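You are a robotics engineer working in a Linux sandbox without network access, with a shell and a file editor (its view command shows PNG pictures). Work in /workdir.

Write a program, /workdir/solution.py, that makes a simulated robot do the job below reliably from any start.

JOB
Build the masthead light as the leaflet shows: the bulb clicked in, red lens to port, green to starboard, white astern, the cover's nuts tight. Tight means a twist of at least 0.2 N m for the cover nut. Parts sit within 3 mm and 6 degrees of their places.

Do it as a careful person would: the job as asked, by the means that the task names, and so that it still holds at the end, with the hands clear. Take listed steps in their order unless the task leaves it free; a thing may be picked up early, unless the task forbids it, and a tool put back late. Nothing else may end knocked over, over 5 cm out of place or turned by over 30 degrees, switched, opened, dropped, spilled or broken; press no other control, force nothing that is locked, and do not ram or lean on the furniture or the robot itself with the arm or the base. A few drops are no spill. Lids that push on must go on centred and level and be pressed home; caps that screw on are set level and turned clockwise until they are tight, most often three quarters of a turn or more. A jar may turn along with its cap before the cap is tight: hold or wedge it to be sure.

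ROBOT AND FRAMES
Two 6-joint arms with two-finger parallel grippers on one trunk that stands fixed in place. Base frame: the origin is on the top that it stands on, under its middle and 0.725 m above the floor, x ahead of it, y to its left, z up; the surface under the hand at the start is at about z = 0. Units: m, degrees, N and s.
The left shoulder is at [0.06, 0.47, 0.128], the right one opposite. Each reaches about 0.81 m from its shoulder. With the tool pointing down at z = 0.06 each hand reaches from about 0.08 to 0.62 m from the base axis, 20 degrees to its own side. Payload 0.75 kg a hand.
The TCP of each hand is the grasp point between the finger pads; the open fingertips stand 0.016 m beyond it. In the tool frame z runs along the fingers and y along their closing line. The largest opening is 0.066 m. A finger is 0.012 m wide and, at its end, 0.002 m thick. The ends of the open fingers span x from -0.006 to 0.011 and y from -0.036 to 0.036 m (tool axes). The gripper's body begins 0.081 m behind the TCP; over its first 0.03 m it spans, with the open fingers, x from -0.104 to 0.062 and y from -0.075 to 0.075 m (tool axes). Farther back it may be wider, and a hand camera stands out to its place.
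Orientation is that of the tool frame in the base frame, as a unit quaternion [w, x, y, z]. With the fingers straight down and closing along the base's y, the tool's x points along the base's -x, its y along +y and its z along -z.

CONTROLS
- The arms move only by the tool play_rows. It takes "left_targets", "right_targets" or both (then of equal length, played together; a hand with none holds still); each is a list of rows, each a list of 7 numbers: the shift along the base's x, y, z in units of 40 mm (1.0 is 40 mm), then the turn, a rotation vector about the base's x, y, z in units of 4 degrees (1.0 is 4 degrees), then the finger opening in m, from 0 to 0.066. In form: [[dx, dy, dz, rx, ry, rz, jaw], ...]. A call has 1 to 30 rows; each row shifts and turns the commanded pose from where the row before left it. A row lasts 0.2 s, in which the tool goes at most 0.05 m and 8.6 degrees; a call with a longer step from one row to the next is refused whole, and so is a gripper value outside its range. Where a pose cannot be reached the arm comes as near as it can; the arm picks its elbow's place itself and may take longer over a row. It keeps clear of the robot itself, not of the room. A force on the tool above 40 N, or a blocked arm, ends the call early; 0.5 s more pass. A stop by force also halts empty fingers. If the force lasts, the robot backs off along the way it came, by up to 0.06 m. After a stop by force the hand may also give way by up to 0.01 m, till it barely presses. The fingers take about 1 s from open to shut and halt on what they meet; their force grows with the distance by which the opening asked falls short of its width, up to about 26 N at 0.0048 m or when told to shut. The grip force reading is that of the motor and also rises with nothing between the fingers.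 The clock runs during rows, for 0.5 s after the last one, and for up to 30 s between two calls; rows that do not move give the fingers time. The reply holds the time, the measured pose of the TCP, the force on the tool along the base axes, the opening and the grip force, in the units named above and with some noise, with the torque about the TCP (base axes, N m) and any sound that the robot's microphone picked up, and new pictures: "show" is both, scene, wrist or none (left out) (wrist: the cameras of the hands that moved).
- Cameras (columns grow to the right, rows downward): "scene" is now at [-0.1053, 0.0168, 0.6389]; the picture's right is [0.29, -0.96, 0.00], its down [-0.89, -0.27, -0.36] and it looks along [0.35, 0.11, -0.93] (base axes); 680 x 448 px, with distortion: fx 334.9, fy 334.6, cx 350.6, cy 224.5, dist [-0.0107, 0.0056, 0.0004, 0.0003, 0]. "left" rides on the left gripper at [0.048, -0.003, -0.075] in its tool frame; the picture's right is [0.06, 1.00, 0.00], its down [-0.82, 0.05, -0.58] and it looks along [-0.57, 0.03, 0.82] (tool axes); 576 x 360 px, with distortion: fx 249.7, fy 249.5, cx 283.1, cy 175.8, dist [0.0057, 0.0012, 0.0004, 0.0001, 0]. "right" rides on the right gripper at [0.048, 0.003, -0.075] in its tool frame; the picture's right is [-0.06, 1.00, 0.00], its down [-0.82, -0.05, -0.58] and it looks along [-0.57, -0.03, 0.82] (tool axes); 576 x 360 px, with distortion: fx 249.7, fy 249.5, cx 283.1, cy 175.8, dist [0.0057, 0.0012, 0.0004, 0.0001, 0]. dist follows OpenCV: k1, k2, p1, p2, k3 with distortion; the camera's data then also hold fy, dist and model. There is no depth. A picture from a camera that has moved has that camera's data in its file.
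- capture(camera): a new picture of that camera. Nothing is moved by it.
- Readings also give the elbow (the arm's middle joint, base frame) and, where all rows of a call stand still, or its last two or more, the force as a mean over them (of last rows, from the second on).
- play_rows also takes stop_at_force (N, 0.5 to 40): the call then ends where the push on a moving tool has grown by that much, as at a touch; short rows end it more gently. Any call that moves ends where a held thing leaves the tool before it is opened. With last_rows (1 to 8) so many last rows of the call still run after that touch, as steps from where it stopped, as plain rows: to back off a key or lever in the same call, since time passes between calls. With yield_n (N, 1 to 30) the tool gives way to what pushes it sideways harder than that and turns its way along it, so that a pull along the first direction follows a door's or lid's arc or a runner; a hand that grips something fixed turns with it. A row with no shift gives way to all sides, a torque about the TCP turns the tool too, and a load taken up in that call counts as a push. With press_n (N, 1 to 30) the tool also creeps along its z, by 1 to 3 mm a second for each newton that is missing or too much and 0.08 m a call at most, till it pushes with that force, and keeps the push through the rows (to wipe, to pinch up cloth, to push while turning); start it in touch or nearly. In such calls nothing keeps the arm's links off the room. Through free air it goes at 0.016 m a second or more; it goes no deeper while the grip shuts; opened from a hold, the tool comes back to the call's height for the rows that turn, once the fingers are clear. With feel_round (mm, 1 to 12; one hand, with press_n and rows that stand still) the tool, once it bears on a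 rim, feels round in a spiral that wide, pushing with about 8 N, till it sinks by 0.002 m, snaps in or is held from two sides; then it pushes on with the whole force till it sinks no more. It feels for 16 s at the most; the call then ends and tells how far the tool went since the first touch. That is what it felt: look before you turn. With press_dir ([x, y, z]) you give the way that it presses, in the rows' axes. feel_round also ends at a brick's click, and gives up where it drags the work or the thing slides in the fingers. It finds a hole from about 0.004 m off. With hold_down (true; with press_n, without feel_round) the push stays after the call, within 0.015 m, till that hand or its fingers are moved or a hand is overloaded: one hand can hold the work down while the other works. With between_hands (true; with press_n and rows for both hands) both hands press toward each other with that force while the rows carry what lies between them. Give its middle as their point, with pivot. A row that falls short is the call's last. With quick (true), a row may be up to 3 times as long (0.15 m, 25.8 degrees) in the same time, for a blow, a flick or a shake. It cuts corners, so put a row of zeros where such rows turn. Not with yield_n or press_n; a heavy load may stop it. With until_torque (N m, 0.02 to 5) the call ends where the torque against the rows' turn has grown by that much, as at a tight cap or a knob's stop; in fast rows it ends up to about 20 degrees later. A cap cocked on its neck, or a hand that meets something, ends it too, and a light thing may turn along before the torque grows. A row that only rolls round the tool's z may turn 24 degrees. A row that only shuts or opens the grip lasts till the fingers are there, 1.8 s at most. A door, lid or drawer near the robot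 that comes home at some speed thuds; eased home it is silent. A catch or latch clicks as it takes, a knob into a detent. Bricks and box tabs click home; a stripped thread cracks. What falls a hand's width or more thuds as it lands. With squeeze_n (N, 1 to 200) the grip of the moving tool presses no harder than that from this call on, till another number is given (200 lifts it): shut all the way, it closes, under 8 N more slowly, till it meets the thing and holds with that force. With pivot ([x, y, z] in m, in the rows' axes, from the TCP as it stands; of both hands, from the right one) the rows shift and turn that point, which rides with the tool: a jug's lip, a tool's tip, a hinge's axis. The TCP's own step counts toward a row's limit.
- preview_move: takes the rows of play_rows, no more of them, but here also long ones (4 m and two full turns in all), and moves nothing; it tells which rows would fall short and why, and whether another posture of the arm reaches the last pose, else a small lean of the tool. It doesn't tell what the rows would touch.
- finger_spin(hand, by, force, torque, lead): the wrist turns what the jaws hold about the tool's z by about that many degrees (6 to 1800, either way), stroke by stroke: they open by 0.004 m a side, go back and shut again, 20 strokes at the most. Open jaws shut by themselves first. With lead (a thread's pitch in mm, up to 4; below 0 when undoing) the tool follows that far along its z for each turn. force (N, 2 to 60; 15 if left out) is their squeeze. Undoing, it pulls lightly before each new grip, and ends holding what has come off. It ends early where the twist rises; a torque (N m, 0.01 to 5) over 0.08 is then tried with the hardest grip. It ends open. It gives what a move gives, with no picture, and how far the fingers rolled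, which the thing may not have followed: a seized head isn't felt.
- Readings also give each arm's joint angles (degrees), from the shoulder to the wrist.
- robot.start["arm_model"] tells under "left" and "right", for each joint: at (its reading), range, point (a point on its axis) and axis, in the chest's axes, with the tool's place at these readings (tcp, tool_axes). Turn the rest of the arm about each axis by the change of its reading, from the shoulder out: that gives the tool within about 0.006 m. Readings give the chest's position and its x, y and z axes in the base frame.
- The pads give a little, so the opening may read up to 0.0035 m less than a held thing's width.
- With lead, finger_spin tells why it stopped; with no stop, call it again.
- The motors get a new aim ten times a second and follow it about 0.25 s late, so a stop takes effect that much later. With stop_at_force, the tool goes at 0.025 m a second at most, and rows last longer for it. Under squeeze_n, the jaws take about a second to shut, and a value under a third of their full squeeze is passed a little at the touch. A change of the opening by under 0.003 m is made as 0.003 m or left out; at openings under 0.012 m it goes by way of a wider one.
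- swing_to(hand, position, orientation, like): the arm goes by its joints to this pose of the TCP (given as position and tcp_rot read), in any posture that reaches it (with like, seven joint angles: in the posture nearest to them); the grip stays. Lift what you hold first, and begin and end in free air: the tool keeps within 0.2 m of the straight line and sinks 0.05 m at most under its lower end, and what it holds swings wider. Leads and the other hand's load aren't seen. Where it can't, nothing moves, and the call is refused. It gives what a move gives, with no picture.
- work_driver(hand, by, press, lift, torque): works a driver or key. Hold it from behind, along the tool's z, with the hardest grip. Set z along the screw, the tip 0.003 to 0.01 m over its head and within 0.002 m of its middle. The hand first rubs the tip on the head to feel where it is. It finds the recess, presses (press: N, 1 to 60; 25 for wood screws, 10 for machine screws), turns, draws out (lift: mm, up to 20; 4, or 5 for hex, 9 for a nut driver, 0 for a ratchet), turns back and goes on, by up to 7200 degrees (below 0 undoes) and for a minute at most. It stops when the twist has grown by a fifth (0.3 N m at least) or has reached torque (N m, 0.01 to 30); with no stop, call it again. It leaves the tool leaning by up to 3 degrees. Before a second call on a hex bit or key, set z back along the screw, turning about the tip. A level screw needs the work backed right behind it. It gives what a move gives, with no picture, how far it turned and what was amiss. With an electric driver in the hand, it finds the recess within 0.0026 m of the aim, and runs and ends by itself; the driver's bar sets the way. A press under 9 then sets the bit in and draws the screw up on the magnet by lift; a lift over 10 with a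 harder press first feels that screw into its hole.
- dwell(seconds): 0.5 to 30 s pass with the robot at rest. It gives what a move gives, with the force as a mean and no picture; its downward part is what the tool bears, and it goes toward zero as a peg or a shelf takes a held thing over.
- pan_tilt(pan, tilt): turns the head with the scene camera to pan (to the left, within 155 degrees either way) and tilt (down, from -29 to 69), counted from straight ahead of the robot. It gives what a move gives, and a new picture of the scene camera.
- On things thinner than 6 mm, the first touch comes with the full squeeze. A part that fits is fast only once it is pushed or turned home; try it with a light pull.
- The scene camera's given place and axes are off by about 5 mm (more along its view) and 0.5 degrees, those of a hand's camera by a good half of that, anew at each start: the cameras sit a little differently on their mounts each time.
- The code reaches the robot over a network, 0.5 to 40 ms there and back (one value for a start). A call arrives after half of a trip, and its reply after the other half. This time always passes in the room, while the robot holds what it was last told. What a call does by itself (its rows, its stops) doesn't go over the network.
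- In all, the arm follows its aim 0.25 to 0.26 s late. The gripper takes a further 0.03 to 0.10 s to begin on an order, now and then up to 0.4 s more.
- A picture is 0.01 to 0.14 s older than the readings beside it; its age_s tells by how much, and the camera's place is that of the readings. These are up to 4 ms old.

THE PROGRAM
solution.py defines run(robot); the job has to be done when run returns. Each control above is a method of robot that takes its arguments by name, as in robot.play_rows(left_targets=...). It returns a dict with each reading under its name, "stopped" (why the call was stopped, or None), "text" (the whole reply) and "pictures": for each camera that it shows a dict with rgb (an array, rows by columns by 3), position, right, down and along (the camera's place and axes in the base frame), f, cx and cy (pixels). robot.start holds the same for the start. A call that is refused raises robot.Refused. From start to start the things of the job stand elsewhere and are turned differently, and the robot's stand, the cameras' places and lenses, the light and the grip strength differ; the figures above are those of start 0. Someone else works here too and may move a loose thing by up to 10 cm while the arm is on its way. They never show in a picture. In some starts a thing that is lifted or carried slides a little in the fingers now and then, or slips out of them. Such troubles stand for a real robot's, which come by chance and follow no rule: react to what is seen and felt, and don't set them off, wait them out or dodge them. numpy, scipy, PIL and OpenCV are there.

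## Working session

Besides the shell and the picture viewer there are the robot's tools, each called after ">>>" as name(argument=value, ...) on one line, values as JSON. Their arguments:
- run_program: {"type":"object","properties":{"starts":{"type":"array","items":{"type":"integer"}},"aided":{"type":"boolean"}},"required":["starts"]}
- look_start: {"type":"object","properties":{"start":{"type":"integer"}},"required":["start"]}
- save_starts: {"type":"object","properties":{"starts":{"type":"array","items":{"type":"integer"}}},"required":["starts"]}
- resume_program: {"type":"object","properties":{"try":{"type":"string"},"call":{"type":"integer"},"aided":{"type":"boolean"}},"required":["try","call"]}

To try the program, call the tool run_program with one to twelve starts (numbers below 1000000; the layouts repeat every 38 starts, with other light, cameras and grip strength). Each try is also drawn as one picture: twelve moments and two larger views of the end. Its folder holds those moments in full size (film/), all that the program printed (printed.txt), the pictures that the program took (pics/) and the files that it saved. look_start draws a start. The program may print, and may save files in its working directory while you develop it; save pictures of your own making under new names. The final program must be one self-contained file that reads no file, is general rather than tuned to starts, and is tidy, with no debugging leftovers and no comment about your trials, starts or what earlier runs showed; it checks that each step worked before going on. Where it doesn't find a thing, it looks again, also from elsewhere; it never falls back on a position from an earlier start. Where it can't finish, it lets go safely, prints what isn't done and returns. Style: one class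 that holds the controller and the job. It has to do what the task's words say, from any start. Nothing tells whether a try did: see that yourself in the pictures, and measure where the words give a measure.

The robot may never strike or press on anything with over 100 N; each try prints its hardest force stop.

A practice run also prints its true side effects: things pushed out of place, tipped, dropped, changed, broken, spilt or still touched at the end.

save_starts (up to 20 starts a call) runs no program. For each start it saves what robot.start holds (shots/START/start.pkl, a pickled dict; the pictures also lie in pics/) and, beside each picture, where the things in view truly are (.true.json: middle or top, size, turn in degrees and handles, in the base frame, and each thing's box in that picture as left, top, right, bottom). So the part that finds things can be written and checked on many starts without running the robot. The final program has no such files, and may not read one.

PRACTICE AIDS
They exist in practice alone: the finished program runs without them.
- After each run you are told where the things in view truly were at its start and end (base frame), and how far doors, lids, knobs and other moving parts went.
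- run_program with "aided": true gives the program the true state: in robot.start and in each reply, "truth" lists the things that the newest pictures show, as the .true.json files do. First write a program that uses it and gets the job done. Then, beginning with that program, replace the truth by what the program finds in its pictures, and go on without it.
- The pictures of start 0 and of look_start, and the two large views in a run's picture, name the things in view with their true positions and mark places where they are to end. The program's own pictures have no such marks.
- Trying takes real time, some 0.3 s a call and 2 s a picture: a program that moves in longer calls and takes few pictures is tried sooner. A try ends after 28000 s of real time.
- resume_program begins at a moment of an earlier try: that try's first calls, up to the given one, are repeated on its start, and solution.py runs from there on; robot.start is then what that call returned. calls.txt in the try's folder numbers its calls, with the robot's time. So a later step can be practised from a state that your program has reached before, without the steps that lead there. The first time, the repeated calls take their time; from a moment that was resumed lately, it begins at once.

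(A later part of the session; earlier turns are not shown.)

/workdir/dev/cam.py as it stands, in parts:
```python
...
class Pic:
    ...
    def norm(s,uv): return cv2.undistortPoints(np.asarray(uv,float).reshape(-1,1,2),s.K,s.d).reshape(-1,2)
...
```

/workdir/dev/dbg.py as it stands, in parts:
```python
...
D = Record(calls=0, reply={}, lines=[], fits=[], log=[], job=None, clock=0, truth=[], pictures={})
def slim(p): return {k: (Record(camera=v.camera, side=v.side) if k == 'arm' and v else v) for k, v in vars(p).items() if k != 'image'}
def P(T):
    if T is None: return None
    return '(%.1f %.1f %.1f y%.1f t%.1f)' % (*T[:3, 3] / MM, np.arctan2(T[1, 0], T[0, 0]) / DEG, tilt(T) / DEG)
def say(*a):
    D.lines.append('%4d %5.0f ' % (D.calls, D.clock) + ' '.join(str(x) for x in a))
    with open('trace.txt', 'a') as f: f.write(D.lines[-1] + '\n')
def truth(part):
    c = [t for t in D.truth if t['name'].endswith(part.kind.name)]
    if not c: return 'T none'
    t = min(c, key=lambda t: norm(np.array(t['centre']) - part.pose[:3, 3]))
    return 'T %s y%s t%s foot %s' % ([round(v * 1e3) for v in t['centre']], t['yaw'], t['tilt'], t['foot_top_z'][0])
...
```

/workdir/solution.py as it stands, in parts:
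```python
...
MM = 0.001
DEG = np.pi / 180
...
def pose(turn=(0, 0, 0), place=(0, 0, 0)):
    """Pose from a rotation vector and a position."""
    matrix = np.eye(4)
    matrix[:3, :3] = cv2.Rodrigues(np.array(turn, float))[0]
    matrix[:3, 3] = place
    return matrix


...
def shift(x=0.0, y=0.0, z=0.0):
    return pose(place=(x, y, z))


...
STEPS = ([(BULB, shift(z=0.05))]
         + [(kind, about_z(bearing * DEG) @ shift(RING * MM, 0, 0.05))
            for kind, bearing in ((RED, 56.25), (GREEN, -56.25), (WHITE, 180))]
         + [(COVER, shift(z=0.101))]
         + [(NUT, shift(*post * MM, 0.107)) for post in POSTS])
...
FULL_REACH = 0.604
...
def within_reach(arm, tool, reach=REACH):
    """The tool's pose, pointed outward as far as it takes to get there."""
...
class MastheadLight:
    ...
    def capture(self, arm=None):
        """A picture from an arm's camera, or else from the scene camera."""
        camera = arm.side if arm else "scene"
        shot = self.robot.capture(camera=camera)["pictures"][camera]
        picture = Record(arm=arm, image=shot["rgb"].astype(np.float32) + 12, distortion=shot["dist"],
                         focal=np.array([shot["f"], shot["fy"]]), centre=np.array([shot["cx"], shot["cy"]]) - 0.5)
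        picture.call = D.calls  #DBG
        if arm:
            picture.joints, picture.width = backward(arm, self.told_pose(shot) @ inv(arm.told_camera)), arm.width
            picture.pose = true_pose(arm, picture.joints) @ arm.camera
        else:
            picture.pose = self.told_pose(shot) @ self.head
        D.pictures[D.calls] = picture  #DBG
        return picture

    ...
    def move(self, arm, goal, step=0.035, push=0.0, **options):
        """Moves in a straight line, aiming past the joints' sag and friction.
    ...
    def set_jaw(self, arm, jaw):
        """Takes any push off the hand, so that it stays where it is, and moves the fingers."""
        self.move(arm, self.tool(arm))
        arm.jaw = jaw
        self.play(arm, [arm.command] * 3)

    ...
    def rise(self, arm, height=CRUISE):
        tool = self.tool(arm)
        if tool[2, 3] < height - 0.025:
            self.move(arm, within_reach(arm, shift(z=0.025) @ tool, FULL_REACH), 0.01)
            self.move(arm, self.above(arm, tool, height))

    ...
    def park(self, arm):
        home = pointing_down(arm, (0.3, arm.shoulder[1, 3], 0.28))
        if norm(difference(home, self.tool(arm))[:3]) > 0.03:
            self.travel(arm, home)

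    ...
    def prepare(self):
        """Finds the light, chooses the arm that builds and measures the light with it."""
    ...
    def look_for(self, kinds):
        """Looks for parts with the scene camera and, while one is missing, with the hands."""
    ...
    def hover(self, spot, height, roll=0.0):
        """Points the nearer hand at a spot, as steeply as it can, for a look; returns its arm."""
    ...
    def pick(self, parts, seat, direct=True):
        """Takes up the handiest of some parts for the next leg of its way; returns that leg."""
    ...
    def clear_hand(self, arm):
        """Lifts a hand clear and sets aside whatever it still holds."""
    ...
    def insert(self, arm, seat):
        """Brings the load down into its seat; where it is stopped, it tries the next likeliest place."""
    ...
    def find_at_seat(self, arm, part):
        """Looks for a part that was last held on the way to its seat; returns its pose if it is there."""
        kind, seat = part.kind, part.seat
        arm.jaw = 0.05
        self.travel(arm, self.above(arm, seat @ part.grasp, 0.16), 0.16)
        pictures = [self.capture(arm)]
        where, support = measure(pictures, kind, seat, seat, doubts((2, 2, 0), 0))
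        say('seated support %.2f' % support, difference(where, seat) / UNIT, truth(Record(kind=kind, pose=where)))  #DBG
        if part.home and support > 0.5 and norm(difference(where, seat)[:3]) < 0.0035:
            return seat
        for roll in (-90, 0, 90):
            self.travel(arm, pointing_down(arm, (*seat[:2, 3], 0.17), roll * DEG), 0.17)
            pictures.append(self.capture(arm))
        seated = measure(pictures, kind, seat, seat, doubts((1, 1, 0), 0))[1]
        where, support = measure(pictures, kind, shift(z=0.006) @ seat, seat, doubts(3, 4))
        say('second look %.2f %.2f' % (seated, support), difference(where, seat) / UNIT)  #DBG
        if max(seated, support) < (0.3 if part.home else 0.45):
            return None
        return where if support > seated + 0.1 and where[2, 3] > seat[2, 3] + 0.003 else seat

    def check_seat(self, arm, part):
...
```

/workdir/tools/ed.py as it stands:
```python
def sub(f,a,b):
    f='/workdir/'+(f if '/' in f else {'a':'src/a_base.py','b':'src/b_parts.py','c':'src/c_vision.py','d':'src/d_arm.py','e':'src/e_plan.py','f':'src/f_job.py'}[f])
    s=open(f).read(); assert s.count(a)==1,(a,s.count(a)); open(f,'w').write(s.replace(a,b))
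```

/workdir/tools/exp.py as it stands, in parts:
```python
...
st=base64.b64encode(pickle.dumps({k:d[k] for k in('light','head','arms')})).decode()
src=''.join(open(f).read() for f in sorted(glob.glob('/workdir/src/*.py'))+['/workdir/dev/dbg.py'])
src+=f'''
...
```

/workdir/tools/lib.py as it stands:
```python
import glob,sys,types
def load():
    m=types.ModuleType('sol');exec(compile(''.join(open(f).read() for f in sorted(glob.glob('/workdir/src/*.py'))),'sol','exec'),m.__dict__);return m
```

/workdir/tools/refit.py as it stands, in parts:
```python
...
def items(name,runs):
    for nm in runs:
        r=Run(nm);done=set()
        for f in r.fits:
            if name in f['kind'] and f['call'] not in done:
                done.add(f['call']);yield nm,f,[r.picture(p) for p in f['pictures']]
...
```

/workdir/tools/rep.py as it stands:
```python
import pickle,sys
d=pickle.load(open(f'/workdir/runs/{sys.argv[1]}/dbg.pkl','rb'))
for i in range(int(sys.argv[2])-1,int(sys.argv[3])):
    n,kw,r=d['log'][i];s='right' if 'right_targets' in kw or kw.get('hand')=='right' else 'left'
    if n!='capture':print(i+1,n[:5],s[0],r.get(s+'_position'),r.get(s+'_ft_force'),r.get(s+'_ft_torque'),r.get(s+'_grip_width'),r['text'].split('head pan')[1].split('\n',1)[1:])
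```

>>> run_program(starts=[7,37,6,8,9,12,14,18,19,20,21,22], aided=true)

```text
start 7: the simulator could not run this start; take another

start 37: the program ran to its end; ended at 1704 s after 1185 calls; force stops 0; side effects: none; picture: runs/028_start37/film.png
truly, at the start (base frame, m): red lens middle [0.189, 0.399, 0.025], turned 96.0 degrees; green lens middle [0.362, 0.293, 0.025], turned 158.0 degrees; white lens middle [0.497, 0.085, 0.025], turned 31.0 degrees; light cover middle [0.152, 0.077, 0.01], turned 34.0 degrees; led bulb middle [0.334, 0.196, 0.022], turned 38.0 degrees; cover nut middle [0.417, 0.268, 0.012], turned -20.0 degrees; cover nut middle [0.429, 0.005, 0.012], turned -165.0 degrees; cover nut middle [0.319, -0.091, 0.012], turned -10.0 degrees; liner cup middle [0.298, -0.42, 0.033], turned -90.0 degrees; bulb block middle [0.428, 0.42, 0.007], turned -90.0 degrees; catch pot middle [0.378, -0.58, 0.043], turned -90.0 degrees; leaflet middle [0.645, -0.62, 0.133], turned -90.0 degrees; rim seal middle [0.298, -0.78, 0.007], turned -90.0 degrees
truly, at the end (base frame, m): white lens middle [0.347, 0.1, 0.075], turned -180.0 degrees; light cover middle [0.379, 0.099, 0.11], turned -90.0 degrees; cover nut middle [0.362, 0.061, 0.118], turned -143.0 degrees; cover nut middle [0.362, 0.139, 0.118], turned 101.0 degrees; cover nut middle [0.421, 0.1, 0.118], turned -50.0 degrees; liner cup middle [0.298, -0.42, 0.033], turned -90.0 degrees; catch pot middle [0.378, -0.58, 0.043], turned -90.0 degrees; bulb block middle [0.428, 0.42, 0.007], turned -90.0 degrees; rim seal middle [0.298, -0.78, 0.007], turned -90.0 degrees; leaflet middle [0.645, -0.62, 0.133], turned -90.0 degrees; pot lid middle [0.463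, -0.78, 0.017], turned -90.0 degrees
Trying to fit the nut: stopped in row 4 (right hand): the held thing left the tool; the commanded pose is now the measured one.
The masthead light is built.

start 6: the simulator could not run this start; take another

start 8: the program ran to its end; ended at 1657 s after 1099 calls; force stops 0; side effects: none; picture: runs/028_start8/film.png
truly, at the start (base frame, m): red lens middle [0.097, 0.112, 0.025], turned -52.0 degrees; green lens middle [0.09, 0.225, 0.025], turned 6.0 degrees; white lens middle [0.287, 0.314, 0.025], turned 43.0 degrees; light cover middle [0.378, -0.064, 0.01], turned 38.0 degrees; led bulb middle [0.454, 0.336, 0.022], turned -127.0 degrees; cover nut middle [0.335, -0.22, 0.012], turned 57.0 degrees; cover nut middle [0.205, 0.007, 0.012], turned 10.0 degrees; cover nut middle [0.266, 0.175, 0.012], turned -68.0 degrees; bulb block middle [0.428, 0.42, 0.007], turned -90.0 degrees; liner cup middle [0.298, -0.42, 0.033], turned -90.0 degrees; catch pot middle [0.378, -0.58, 0.043], turned -90.0 degrees; leaflet middle [0.645, -0.62, 0.133], turned -90.0 degrees; rim seal middle [0.298, -0.78, 0.007], turned -90.0 degrees
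truly, at the end (base frame, m): white lens middle [0.346, 0.1, 0.075], turned 179.0 degrees; light cover middle [0.378, 0.1, 0.11], turned -91.0 degrees; cover nut middle [0.362, 0.139, 0.118], turned 11.0 degrees; cover nut middle [0.421, 0.1, 0.118], turned 148.0 degrees; cover nut middle [0.362, 0.061, 0.118], turned -34.0 degrees; liner cup middle [0.298, -0.42, 0.033], turned -90.0 degrees; catch pot middle [0.378, -0.58, 0.043], turned -90.0 degrees; bulb block middle [0.428, 0.42, 0.007], turned -90.0 degrees; rim seal middle [0.298, -0.78, 0.007], turned -90.0 degrees; leaflet middle [0.645, -0.62, 0.133], turned -90.0 degrees; pot lid middle [0.463, -0.78, 0.017], turned -90.0 degrees
Trying to fit the nut: the nut is not where it was seen.
Trying to fit the nut: stopped in row 4 (left hand): the held thing left the tool; the commanded pose is now the measured one.
The masthead light is built.

start 9: the program ran to its end; ended at 1342 s after 947 calls; force stops 0; side effects: none; picture: runs/028_start9/film.png
truly, at the start (base frame, m): red lens middle [0.257, 0.214, 0.025], turned -19.0 degrees; green lens middle [0.364, 0.429, 0.025], turned -177.0 degrees; white lens middle [0.138, 0.199, 0.025], turned 174.0 degrees; light cover middle [0.397, -0.107, 0.01], turned 1.0 degrees; led bulb middle [0.353, 0.231, 0.01], turned 14.0 degrees; cover nut middle [0.207, 0.178, 0.012], turned 2.0 degrees; cover nut middle [0.185, 0.083, 0.012], turned 23.0 degrees; cover nut middle [0.182, 0.016, 0.012], turned 143.0 degrees; bulb block middle [0.428, 0.42, 0.007], turned -90.0 degrees; liner cup middle [0.298, -0.42, 0.033], turned -90.0 degrees; catch pot middle [0.378, -0.58, 0.043], turned -90.0 degrees; leaflet middle [0.645, -0.62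, 0.133], turned -90.0 degrees; rim seal middle [0.298, -0.78, 0.007], turned -90.0 degrees
truly, at the end (base frame, m): white lens middle [0.346, 0.098, 0.075], turned -180.0 degrees; light cover middle [0.378, 0.099, 0.11], turned -90.0 degrees; cover nut middle [0.362, 0.139, 0.118], turned -87.0 degrees; cover nut middle [0.362, 0.061, 0.118], turned -54.0 degrees; cover nut middle [0.421, 0.1, 0.118], turned 75.0 degrees; liner cup middle [0.298, -0.42, 0.033], turned -90.0 degrees; catch pot middle [0.378, -0.58, 0.043], turned -90.0 degrees; bulb block middle [0.428, 0.42, 0.007], turned -90.0 degrees; rim seal middle [0.298, -0.78, 0.007], turned -90.0 degrees; leaflet middle [0.645, -0.62, 0.133], turned -90.0 degrees; pot lid middle [0.463, -0.78, 0.017], turned -90.0 degrees
The masthead light is built.

start 12: the simulator could not run this start; take another

start 14: the program ran to its end; ended at 1481 s after 1018 calls; force stops 0; side effects: none; picture: runs/028_start14/film.png
truly, at the start (base frame, m): red lens middle [0.348, 0.161, 0.025], turned -110.0 degrees; green lens middle [0.31, 0.26, 0.025], turned 90.0 degrees; white lens middle [0.22, 0.265, 0.025], turned -39.0 degrees; light cover middle [0.405, -0.186, 0.01], turned 77.0 degrees; led bulb middle [0.356, 0.313, 0.022], turned -65.0 degrees; cover nut middle [0.137, -0.193, 0.012], turned 48.0 degrees; cover nut middle [0.28, -0.137, 0.012], turned 16.0 degrees; cover nut middle [0.244, -0.069, 0.012], turned 24.0 degrees; liner cup middle [0.248, -0.47, 0.033], turned -90.0 degrees; bulb block middle [0.378, 0.37, 0.007], turned -90.0 degrees; catch pot middle [0.328, -0.63, 0.043], turned -90.0 degrees; leaflet middle [0.588, 0.167, 0.133], turned -87.0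 degrees; leaflet middle [0.595, -0.67, 0.133], turned -90.0 degrees
truly, at the end (base frame, m): white lens middle [0.297, 0.05, 0.075], turned 180.0 degrees; light cover middle [0.328, 0.051, 0.11], turned -90.0 degrees; cover nut middle [0.312, 0.011, 0.118], turned -34.0 degrees; cover nut middle [0.312, 0.089, 0.118], turned -58.0 degrees; cover nut middle [0.37, 0.05, 0.118], turned -34.0 degrees; liner cup middle [0.248, -0.47, 0.033], turned -90.0 degrees; bulb block middle [0.378, 0.37, 0.007], turned -90.0 degrees; catch pot middle [0.328, -0.63, 0.043], turned -90.0 degrees; leaflet middle [0.595, -0.67, 0.133], turned -90.0 degrees
The masthead light is built.

start 18: the program ran to its end; ended at 1503 s after 1056 calls; force stops 0; side effects: none; picture: runs/028_start18/film.png
truly, at the start (base frame, m): red lens middle [0.15, 0.153, 0.025], turned -141.0 degrees; green lens middle [0.449, 0.307, 0.025], turned 3.0 degrees; white lens middle [0.059, 0.14, 0.025], turned 3.0 degrees; light cover middle [0.33, -0.197, 0.01], turned 82.0 degrees; led bulb middle [0.259, 0.211, 0.022], turned 48.0 degrees; cover nut middle [0.291, -0.309, 0.012], turned 25.0 degrees; cover nut middle [0.115, 0.087, 0.012], turned 97.0 degrees; cover nut middle [0.135, 0.033, 0.012], turned -66.0 degrees; liner cup middle [0.248, -0.47, 0.033], turned -90.0 degrees; catch pot middle [0.328, -0.63, 0.043], turned -90.0 degrees; bulb block middle [0.378, 0.37, 0.007], turned -90.0 degrees; leaflet middle [0.595, -0.67, 0.133], turned -90.0 degrees
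truly, at the end (base frame, m): white lens middle [0.297, 0.05, 0.075], turned 179.0 degrees; light cover middle [0.329, 0.049, 0.11], turned -90.0 degrees; cover nut middle [0.312, 0.089, 0.118], turned -27.0 degrees; cover nut middle [0.312, 0.011, 0.118], turned 6.0 degrees; cover nut middle [0.371, 0.05, 0.118], turned -147.0 degrees; liner cup middle [0.248, -0.47, 0.033], turned -90.0 degrees; bulb block middle [0.378, 0.37, 0.007], turned -90.0 degrees; catch pot middle [0.328, -0.63, 0.043], turned -90.0 degrees; leaflet middle [0.595, -0.67, 0.133], turned -90.0 degrees
Trying to fit the green lens: the green lens has slid in the fingers.
The masthead light is built.

start 19: the program ran to its end; ended at 1428 s after 988 calls; force stops 0; side effects: none; picture: runs/028_start19/film.png
truly, at the start (base frame, m): red lens middle [0.179, 0.392, 0.025], turned -177.0 degrees; green lens middle [0.335, 0.246, 0.025], turned 39.0 degrees; white lens middle [0.203, 0.207, 0.025], turned 77.0 degrees; light cover middle [0.129, 0.101, 0.01], turned 104.0 degrees; led bulb middle [0.293, 0.323, 0.022], turned 6.0 degrees; cover nut middle [0.382, 0.134, 0.012], turned -35.0 degrees; cover nut middle [0.164, -0.068, 0.012], turned -143.0 degrees; cover nut middle [0.084, -0.089, 0.012], turned -20.0 degrees; bulb block middle [0.328, 0.42, 0.007], turned -90.0 degrees; leaflet middle [0.545, -0.62, 0.133], turned -90.0 degrees; catch pot middle [0.278, -0.58, 0.043], turned -90.0 degrees; liner cup middle [0.198, -0.42, 0.033], turned -90.0 degrees; leaflet middle [0.542, 0.154, 0.133], turned -90.0 degrees; pot lid middle [0.363, -0.78, 0.017], turned -90.0 degrees
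truly, at the end (base frame, m): white lens middle [0.246, 0.099, 0.075], turned 180.0 degrees; light cover middle [0.279, 0.099, 0.11], turned -90.0 degrees; cover nut middle [0.262, 0.139, 0.118], turned 1.0 degrees; cover nut middle [0.262, 0.061, 0.118], turned 131.0 degrees; cover nut middle [0.321, 0.1, 0.118], turned -118.0 degrees; bulb block middle [0.328, 0.42, 0.007], turned -90.0 degrees; liner cup middle [0.198, -0.42, 0.033], turned -90.0 degrees; catch pot middle [0.278, -0.58, 0.043], turned -90.0 degrees; leaflet middle [0.545, -0.62, 0.133], turned -90.0 degrees; pot lid middle [0.363, -0.78, 0.017], turned -90.0 degrees; rim seal middle [0.198, -0.78, 0.007], turned -90.0 degrees; leaflet middle [0.542, 0.154, 0.133], turned -90.0 degrees
Trying to fit the white lens: the white lens has slid in the fingers.
The masthead light is built.

start 20: the simulator could not run this start; take another

start 21: the program ran to its end; ended at 1346 s after 948 calls; force stops 0; side effects: none; picture: runs/028_start21/film.png
truly, at the start (base frame, m): red lens middle [0.314, 0.211, 0.025], turned -141.0 degrees; green lens middle [0.271, 0.507, 0.025], turned -175.0 degrees; white lens middle [0.18, 0.258, 0.025], turned 174.0 degrees; light cover middle [0.295, -0.1, 0.01], turned 5.0 degrees; led bulb middle [0.248, 0.239, 0.022], turned -154.0 degrees; cover nut middle [0.128, 0.169, 0.012], turned 139.0 degrees; cover nut middle [0.131, 0.263, 0.012], turned 30.0 degrees; cover nut middle [0.121, 0.068, 0.012], turned -140.0 degrees; bulb block middle [0.328, 0.42, 0.007], turned -90.0 degrees; leaflet middle [0.545, -0.62, 0.133], turned -90.0 degrees; catch pot middle [0.278, -0.58, 0.043], turned -90.0 degrees; liner cup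 middle [0.198, -0.42, 0.033], turned -90.0 degrees; leaflet middle [0.505, 0.122, 0.133], turned -85.0 degrees; pot lid middle [0.363, -0.78, 0.017], turned -90.0 degrees
truly, at the end (base frame, m): red lens middle [0.298, 0.129, 0.075], turned 56.0 degrees; white lens middle [0.247, 0.099, 0.075], turned 180.0 degrees; light cover middle [0.279, 0.099, 0.11], turned -90.0 degrees; cover nut middle [0.262, 0.061, 0.118], turned 53.0 degrees; cover nut middle [0.262, 0.139, 0.118], turned -55.0 degrees; cover nut middle [0.321, 0.1, 0.118], turned 139.0 degrees; liner cup middle [0.198, -0.42, 0.033], turned -90.0 degrees; bulb block middle [0.328, 0.42, 0.007], turned -90.0 degrees; catch pot middle [0.278, -0.58, 0.043], turned -90.0 degrees; leaflet middle [0.545, -0.62, 0.133], turned -90.0 degrees; pot lid middle [0.363, -0.78, 0.017], turned -90.0 degrees; rim seal middle [0.198, -0.78, 0.007], turned -90.0 degrees; leaflet middle [0.505, 0.122, 0.133], turned -85.0 degrees
The masthead light is built.

start 22: the simulator could not run this start; take another
```

```bash
cd /workdir; ls -d runs/028*; ls runs/028_start7 runs/028_start6 2>&1 | head -20; for s in 37 8 9 14 18 19 21; do echo == $s; grep -E "MISHAP|second look|cpu|blocked" runs/028_start$s/trace.txt | cut -c1-220; grep -E "seated support" runs/028_start$s/trace.txt | awk '{printf "%s ", $5}'; echo; grep -E "pull" runs/028_start$s/trace.txt | awk '{printf "%s:%.1f/%s ", $4*1000,$5,$8}'; echo; grep -E " tight " runs/028_start$s/trace.txt | awk '{printf "%s ", $4}'; echo; done; free -m
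```

```text
runs/028_start12
runs/028_start14
runs/028_start18
runs/028_start19
runs/028_start20
runs/028_start21
runs/028_start22
runs/028_start37
runs/028_start6
runs/028_start7
runs/028_start8
runs/028_start9
runs/028_start6:
pics
printed.txt
solution.py
trace.txt

runs/028_start7:
pics
printed.txt
solution.py
trace.txt
== 37
 688  1059 MISHAP stopped in row 4 (right hand): the held thing left the tool; the commanded pose is now the measured one []
1185  1704 cpu 300.094126057
0.51 0.76 0.83 0.71 0.76 0.89 0.87 0.88 
0:0.1/-3.0] 2:0.1/-15.3] 0:-0.0/2.1] 2:0.1/-11.0] 4:1.0/-14.2] 0:0.0/-2.4] 2:0.8/-16.0] 
2 2 2 2 2 2 
== 8
 673  1074 MISHAP the nut is not where it was seen []
 693  1101 MISHAP stopped in row 4 (left hand): the held thing left the tool; the commanded pose is now the measured one []
 712  1127 second look 0.10 0.12 [-2.94  1.47  6.93 -3.65  3.27  0.72]
1099  1657 cpu 309.383013466
0.62 0.81 0.88 0.78 0.81 0.96 0.90 0.11 0.89 
0:0.0/3.5] 2:0.1/-4.2] 4:0.1/-9.6] 6:2.2/-10.3] 8:2.2/-14.2] 0:0.0/-7.1] 2:0.0/-7.9] 4:0.1/-13.2] 0:0.0/2.5] 2:0.1/-13.1] 
2 2 2 2 2 2 
== 9
 947  1342 cpu 319.450930464
0.66 0.77 0.93 0.77 0.80 0.91 0.94 0.95 
0:0.1/-2.0] 2:0.1/0.6] 4:0.1/-8.2] 6:0.2/-17.2] 0:0.1/2.4] 2:0.1/-7.2] 4:0.1/-13.6] 0:0.0/-4.1] 2:0.1/-11.6] 4:0.1/-15.1] 
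2 2 2 2 2 2 
== 14
 101   142 second look 0.39 0.51 [ 0.07  0.88  2.47  0.7  -0.6   0.16]
1018  1481 cpu 312.517410846
0.49 0.70 0.86 0.67 0.78 0.80 0.80 0.92 
0:0.3/3.4] 2:0.4/-7.5] 4:0.4/-10.7] 6:0.4/-21.1] 0:0.2/-3.2] 2:0.3/-6.4] 4:0.3/-11.8] 6:0.8/-21.8] 0:0.1/0.4] 2:1.0/-8.0] 4:2.9/-5.5] 6:3.9/-3.8] 8:5.5/-5.7] 0:0.2/-0.5] 2:0.3/-12.3] 
2 2 2 2 2 2 
== 18
 137   174 second look 0.37 0.56 [-0.67 -0.05  2.71  0.12  0.61  1.16]
 223   296 MISHAP the green lens has slid in the fingers []
1056  1503 cpu 313.341255193
0.47 0.73 0.82 0.68 0.88 0.88 0.85 0.91 
0:0.0/2.8] 2:0.0/2.0] 4:0.0/-1.7] 6:0.0/-9.7] 8:0.1/-13.3] 0:0.0/-0.8] 2:0.1/-6.0] 4:0.1/-13.0] 0:0.1/-5.1] 2:0.1/-10.6] 4:0.4/-20.3] 
2 2 2 2 2 2 
== 19
 257   350 MISHAP the white lens has slid in the fingers []
 988  1428 cpu 300.730952666
0.57 0.80 0.88 0.77 0.86 0.96 0.93 0.94 
0:0.1/5.2] 2:0.1/-4.7] 4:0.2/-10.6] 6:2.1/-15.9] 0:0.0/-2.7] 2:0.1/-7.9] 4:0.2/-14.0] 0:0.1/3.8] 2:0.2/-11.2] 4:0.3/-15.6] 
2 2 2 2 2 2 
== 21
 110   149 second look 0.42 0.58 [-0.2   0.2   2.57  0.45 -0.13  0.83]
 948  1346 cpu 303.070138436
0.61 0.76 0.83 0.70 0.81 0.93 0.88 0.94 
0:0.1/-5.1] 2:0.2/-9.8] 4:0.2/-15.1] 0:0.0/-1.0] 2:0.1/-13.6] 0:0.1/-1.2] 2:0.2/-13.4] 
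2 2 2 2 2 2 
               total        used        free      shared  buff/cache   available
Mem:            3984         359        3620          13         234        3625
Swap:              0           0           0
```

```bash
cd /workdir; for s in 7 6 12 20 22; do echo == $s; cat runs/028_start$s/printed.txt | tail -3; tail -2 runs/028_start$s/trace.txt | cut -c1-200; ls -la --time-style=full-iso runs/028_start$s/trace.txt; done; dmesg 2>/dev/null | tail -5; echo; awk '$1>=670 && $1<=700' runs/028_start37/trace.txt | cut -c1-210;python tools/rep.py 028_start37 680 689; echo; awk '$1>=674 && $1<=695' runs/028_start8/trace.txt | cut -c1-210; python tools/rep.py 028_start8 685 694
```

```text
== 7
    [-0.77 -0.2   0.37  1.38 -0.73  1.12 -0.23  0.08  0.36 -0.18  0.02  0.01 -6.95  1.82  1.16  0.08  0.07  0.  ] 
    [0.06 0.37 0.13 0.06 0.12 0.3  0.06 0.05 0.17 0.01 0.01 0.3  0.84 0.62 0.77 0.32 0.19 0.  ]
-rw-r--r-- 1 agent agent 20760 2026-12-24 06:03:49.976481710 +0000 runs/028_start7/trace.txt
== 6
 360   587 load support 0.84 0.86 [ 0.54 -1.    0.9   0.23  0.06  0.09] (273.7 214.1 -0.7 y45.8 t0.3) T [264, 209, 25] y45.0 t0 foot 0.0
 365   596 load support 0.49 0.55 [ 0.  -0.   2.1 -0.   0.   0. ] (281.1 43.8 139.7 y179.3 t0.4) T [290, 49, 168] y179.0 t1 foot 0.143
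-rw-r--r-- 1 agent agent 21029 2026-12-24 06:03:47.296481831 +0000 runs/028_start6/trace.txt
== 12
 479   616 settle [1.6, 1.0, 0.6, 0.6, 0.4] [-0.43  0.01 -0.09  0.09  0.36 -0.02] sag [-0.05  0.02  0.44]
 487   685 settle [1.4] [-0.14 -0.3   1.36 -0.14 -0.05  0.06] sag [-0.07  0.1   0.5 ]
-rw-r--r-- 1 agent agent 24299 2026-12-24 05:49:20.784520745 +0000 runs/028_start12/trace.txt
== 20
 483   646 settle [1.4] [ 0.12  1.12  0.78  0.2   0.26 -0.1 ] sag [ 0.06 -0.06  0.58]
 489   659 seated support 0.92 [ 0.   -1.15  0.    0.    0.    0.  ] T [321, 100, 118] y-92.0 t0 foot 0.107
-rw-r--r-- 1 agent agent 19385 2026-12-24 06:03:46.264481877 +0000 runs/028_start20/trace.txt
== 22
 467   625 settle [2.9, 2.2, 0.9] [ 0.45 -0.8  -0.05 -0.47  0.12  0.01] sag [ 0.06  0.06 -0.11]
 468   625 inspect nut score 0.92 support 0.71 rest 0 (112.4 -3.9 0.0 y0.0 t0.0) T [106, -4, 12] y-112.0 t0 foot 0.0
-rw-r--r-- 1 agent agent 19126 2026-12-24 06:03:47.306441035 +0000 runs/028_start22/trace.txt

 671  1038 stock nut [(0.8, 0, [432.0, -0.0])]
 672  1038 leg nut right cost 3.67 grasp (431.5 -3.0 24.1 y-100.0 t160.0) stop (140.0 20.0 0.0 y0.0 t0.0)
 676  1045 inspect nut score 0.80 support 0.84 rest 0 (430.9 -0.4 0.0 y0.0 t0.0) T [429, 5, 12] y-165.0 t0 foot 0.0
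 679  1048 settle [2.2, 2.9, 1.4] [-0.31 -0.2   1.38 -0.25 -0.32 -0.06] sag [-0.1   0.12  0.35]
 680  1048 inspect nut score 0.73 support 0.85 rest 0 (430.9 -0.7 0.0 y0.0 t0.0) T [429, 5, 12] y-165.0 t0 foot 0.0
 682  1051 settle [2.1, 1.2] [ 1.07  0.44 -0.13  0.49 -0.02  0.05] sag [0.01 0.12 0.24]
 684  1054 settle [1.5, 0.7] [0.27 0.02 0.66 0.   0.14 0.03] sag [ 0.05 -0.02  0.43]
 686  1056 grip 0.0236 [-1.89 -0.59 -2.8  -0.03  0.11  0.1 ]
 687  1056 load support 0.78 0.85 [-0.11  1.1   0.    0.    0.   -0.  ] (430.2 0.3 0.5 y-0.1 t0.1) T [428, 6, 12] y-165.0 t0 foot 0.0
 688  1059 STOPPED stopped in row 4 (right hand): the held thing left the tool; the commanded pose is now the measured one
 688  1059 MISHAP stopped in row 4 (right hand): the held thing left the tool; the commanded pose is now the measured one []
 693  1064 settle [1.2, 1.8] [ 0.26  1.02  1.48  0.42 -0.09 -0.18] sag [0.06 0.07 0.38]
 698  1071 stock nut [(0.83, 0, [430.0, -2.0])]
 699  1071 leg nut right cost 3.67 grasp (429.5 -5.0 24.1 y-100.0 t160.0) stop (140.0 20.0 0.0 y0.0 t0.0)
681 play_ r [0.4308, -0.0008, 0.04] [1.1, 0.7, 3.6] [-0.19, 0.15, 0.05] 0.0385 []
682 play_ r [0.429, -0.0029, 0.039] [-3.8, -3.2, -1.5] [0.15, -0.06, -0.02] 0.0385 []
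683 play_ r [0.4295, -0.0021, 0.0281] [-0.1, 1.3, 3.3] [-0.2, 0.14, 0.05] 0.0385 []
684 play_ r [0.4301, -0.0025, 0.0262] [-3.7, -4.9, 2.4] [-0.08, 0.21, 0.03] 0.0385 []
685 play_ r [0.43, -0.0029, 0.0245] [5.6, 6.5, -0.1] [-0.15, 0.08, 0.05] 0.0385 []
686 play_ r [0.4297, -0.0032, 0.0236] [4.0, 4.0, -0.1] [-0.18, 0.17, 0.08] 0.0236 []
688 play_ r [0.4286, -0.0039, 0.0474] [-4.5, -3.7, -0.9] [0.1, -0.12, -0.01] 0.0 ['stopped in row 4 (right hand): the held thing left the tool; the commanded pose is now the measured one']
689 play_ r [0.4299, -0.0021, 0.0506] [6.2, 7.2, -2.6] [-0.21, 0.12, 0.07] 0.0 []

 679  1083 stock nut [(0.91, 0, [108.0, -42.0])]
 680  1083 leg nut left cost 0.05 grasp (108.0 -42.0 23.0 y160.0 t180.0) stop None
 685  1090 inspect nut score 0.92 support 0.78 rest 0 (108.1 -40.4 0.0 y0.0 t0.0) T [107, -43, 12] y117.0 t0 foot 0.0
 686  1092 settle [0.6] [ 0.26  0.05 -0.5   0.23  0.05 -0.16] sag [ 0.03 -0.14  0.58]
 687  1092 inspect nut score 0.92 support 0.76 rest 0 (107.9 -40.2 0.0 y0.0 t0.0) T [107, -43, 12] y117.0 t0 foot 0.0
 688  1095 settle [0.7] [-0.05  0.18  0.71  0.01  0.1   0.18] sag [ 0.05 -0.09  0.58]
 689  1096 settle [0.6] [-0.12  0.55 -0.3  -0.11  0.12 -0.2 ] sag [0.08 0.02 0.34]
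 691  1098 grip 0.0234 [0.38 0.56 0.   0.03 0.1  0.2 ]
 692  1098 load support 0.85 0.87 [-0.19  0.02 -0.    0.   -0.   -0.  ] (107.8 -40.2 -0.0 y-0.1 t0.1) T [107, -43, 12] y117.0 t0 foot 0.0
 693  1101 STOPPED stopped in row 4 (left hand): the held thing left the tool; the commanded pose is now the measured one
 693  1101 MISHAP stopped in row 4 (left hand): the held thing left the tool; the commanded pose is now the measured one []
686 play_ l [0.1089, -0.0389, 0.047] [0.3, -0.9, 3.3] [0.28, 0.06, 0.02] 0.0382 []
688 play_ l [0.109, -0.0388, 0.0308] [0.1, 0.1, 3.3] [0.25, 0.02, 0.04] 0.0382 []
689 play_ l [0.1091, -0.0391, 0.0198] [0.6, -1.9, 3.3] [0.26, 0.02, 0.02] 0.0382 []
690 play_ l [0.1091, -0.0393, 0.0196] [-0.4, -5.1, 0.4] [0.15, 0.03, 0.01] 0.0382 []
691 play_ l [0.1091, -0.0392, 0.0195] [0.6, -5.1, 0.8] [0.26, 0.02, 0.01] 0.0234 []
693 play_ l [0.1089, -0.0376, 0.0406] [0.6, -3.7, 1.0] [0.27, 0.05, 0.01] 0.0 ['stopped in row 4 (left hand): the held thing left the tool; the commanded pose is now the measured one']
694 play_ l [0.1089, -0.0381, 0.0409] [-0.1, 0.7, -4.3] [-0.23, -0.03, -0.01] 0.0 []
```

```bash
cd /workdir; awk '$1>=200 && $1<=228' runs/028_start18/trace.txt | cut -c1-210; echo; awk '$1>=240 && $1<=262' runs/028_start19/trace.txt | cut -c1-210; python tools/rv.py 028_start18 110 137 bulb
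```

```text
 200   271 settle [0.5] [-0.4   0.03  0.22 -0.07 -0.14  0.07] sag [-0.11  0.22  0.01]
 202   273 grip 0.0032 [-0.13  0.   -0.41 -0.14 -0.08 -0.07]
 203   273 load support 0.79 0.82 [ 0.15  0.2   1.19 -0.75  0.73  0.33] (456.1 301.2 -1.2 y1.4 t0.9) T [450, 307, 25] y1.0 t0 foot 0.0
 208   280 load support 0.47 0.75 [-2.03 -0.16  2.3   0.3   0.87  2.94] (350.4 0.5 135.7 y-59.9 t3.1) T [349, 13, 163] y-60.0 t3 foot 0.138
 212   285 settle [2.6, 1.9, 1.3, 0.8] [-0.76 -0.22  0.22 -0.11 -0.07  0.06] sag [-0.06  0.82 -0.43]
 213   285 load support 0.74 0.76 [ 0.    0.    0.29 -0.   -0.   -0.  ] (353.2 4.9 122.5 y-56.8 t0.3) T [353, 16, 151] y-57.0 t2 foot 0.125
 216   290 settle [2.0, 0.6, 0.3] [-0.27 -0.02 -0.03 -0.08 -0.06 -0.21] sag [-0.09  0.78 -0.49]
 216   290   entry [0. 0.] T [349, 20, 89] y-57.0 t2 foot 0.063
 217   291   lower [0.27 0.19 8.23 0.07 0.06 0.02] want 8.0 [4.6, -7.1, 3.8] 
 218   292   lower [ 0.48 -0.43  6.53 -0.15 -0.01  0.05] want 5.0 [3.7, -5.2, 3.2] 
 219   293   lower [-0.22 -0.37  1.53 -0.03  0.03  0.09] want 2.0 [4.1, -7.6, 3.5] 
 220   294   lower [-0.83  0.49 -2.38  0.08  0.06  0.13] want -1.0 [4.6, -8.1, 4.9] 
 221   295   lower [-0.31 -0.29 -2.66 -0.48 -0.47  0.05] want -4.0 [6.6, -12.0, 9.2] 
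 222   296   lower [-0.5  -0.47 -2.8  -0.51 -0.72  0.21] want -7.0 [1.9, -3.5, 7.4] 
 222   296   bears [-0.5  -0.47 -2.8 ] want -7.0 [1.9, -3.5, 7.4] T [349, 20, 75] y-57.0 t1 foot 0.05
 223   296 load support 0.49 0.74 [ -5.21   0.62   5.32  -0.83 -13.78   1.01] (346.3 4.1 41.8 y-57.3 t13.7) T [349, 20, 75] y-57.0 t1 foot 0.05
 223   296 MISHAP the green lens has slid in the fingers []

 244   332 inspect white lens score 0.74 support 0.67 rest 0 (199.1 222.4 0.0 y90.4 t0.0) T [203, 207, 25] y77.0 t0 foot 0.0
 246   335 settle [1.8, 1.2] [-0.6   0.86 -0.65  0.09  0.1  -0.22] sag [ 0.01 -0.08  0.27]
 247   335 inspect white lens score 0.30 support 0.62 rest 0 (191.7 222.1 0.0 y100.1 t0.0) T [203, 207, 25] y77.0 t0 foot 0.0
 248   338 settle [0.2] [ 0.05  0.07  0.13 -0.07 -0.07  0.08] sag [ 0.   -0.02  0.22]
 249   339 settle [0.4] [ 0.35 -0.06 -0.02  0.19 -0.12 -0.05] sag [-0.05 -0.1   0.31]
 251   341 grip 0.003 [ 0.61  0.22  0.02  0.16  0.15 -0.18]
 252   341 load support 0.66 0.74 [14.27  0.31 -2.59  0.5  -0.35 19.23] (206.5 222.7 2.8 y80.8 t0.5) T [203, 208, 25] y78.0 t0 foot 0.0
 257   350 load support 0.71 0.85 [-0.    0.    0.12  0.   -0.   -0.  ] (235.2 104.5 147.4 y-179.9 t0.2) T [243, 102, 170] y177.0 t1 foot 0.144
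 257   350 MISHAP the white lens has slid in the fingers []
 261   355 load support 0.76 0.86 [-0.  -0.  -0.1  0.   0.   0. ] (142.4 239.0 50.1 y180.0 t0.3) T [150, 237, 73] y177.0 t1 foot 0.047
```

View /workdir/view/m.png

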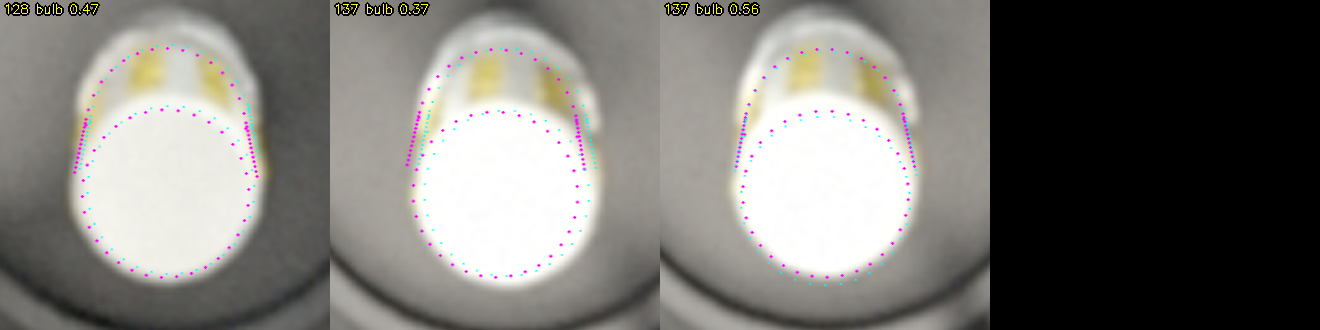

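```bash
cd /workdir; cat > /tmp/e.py <<'E'
import sys;sys.path.insert(0,'tools')
from ed import sub
sub('f','''        return where if support > seated + 0.1 and where[2, 3] > seat[2, 3] + 0.003 else seat
''','''        raised = support > seated + 0.1 and where[2, 3] > seat[2, 3] + (0.006 if part.home and kind.round else 0.003)
        return where if raised else seat
''')
sub('f','D.pictures[D.calls] = picture  #DBG','D.pictures[D.calls] = picture; forget()  #DBG')
sub('dev/dbg.py','def P(T):','''def forget():
    for k in sorted(D.pictures)[:-45]: D.pictures[k] = Record(**{a: b for a, b in vars(D.pictures[k]).items() if a != 'image'})
def P(T):''')
E
python /tmp/e.py; cat > dev/drops.py <<'E'

class Dropper(MastheadLight):
    def run(self):
        self.prepare()
        self.look_for([k for k, _ in STEPS])
        rng = np.random.default_rng(int(self.light.pose[0, 3] * 1e7))
        todo = list(self.loose)
        for part in todo:
            try:
                seat = next(self.light.pose @ s for k, s in STEPS if k is part.kind)
                arm = self.pick([part], seat).arm
                h = rng.uniform(0.05, 0.15)
                tool = self.tool(arm)
                self.move(arm, within_reach(arm, shift(z=0.025) @ tool, FULL_REACH), 0.01)
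                self.move(arm, within_reach(arm, shift(z=h - 0.02) @ tool))
                arm.jaw = part.kind.width + 0.006; arm.load = None
                self.move(arm, within_reach(arm, shift(z=h + 0.03) @ tool), 0.015)
                self.set_jaw(arm, 0.04); self.rise(arm); self.robot.dwell(seconds=2)
                self.capture()
                say('DROP', part.kind.name, '%.0f' % (h / MM), P(part.pose), truth(part))
            except RuntimeError as e:
                say('MISHAP', e)
                for a in self.arms: self.clear_hand(a)
        for a in self.arms: self.park(a)
        self.capture()
        for t in list(D.truth):
            if t['tilt'] > 8 and any(w in t['name'] for w in ('lens', 'nut', 'led', 'cover')):
                try:
                    spot = np.array(t['centre'][:2])
                    for height, roll in ((0.19, 0), (0.1, 70), (0.07, -40)):
                        arm = self.hover(spot, height + (0.03 if 'lens' in t['name'] else 0), roll * DEG)
                        self.capture(arm)
                        say('LOOK', t)
                        if norm(spot - self.light.spot) < 0.13: break
                except RuntimeError as e: say('MISHAP', e)
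MastheadLight = Dropper
E
cat src/*.py dev/dbg.py dev/drops.py > solution.py; python -m py_compile solution.py
```

```text
(no output)
```

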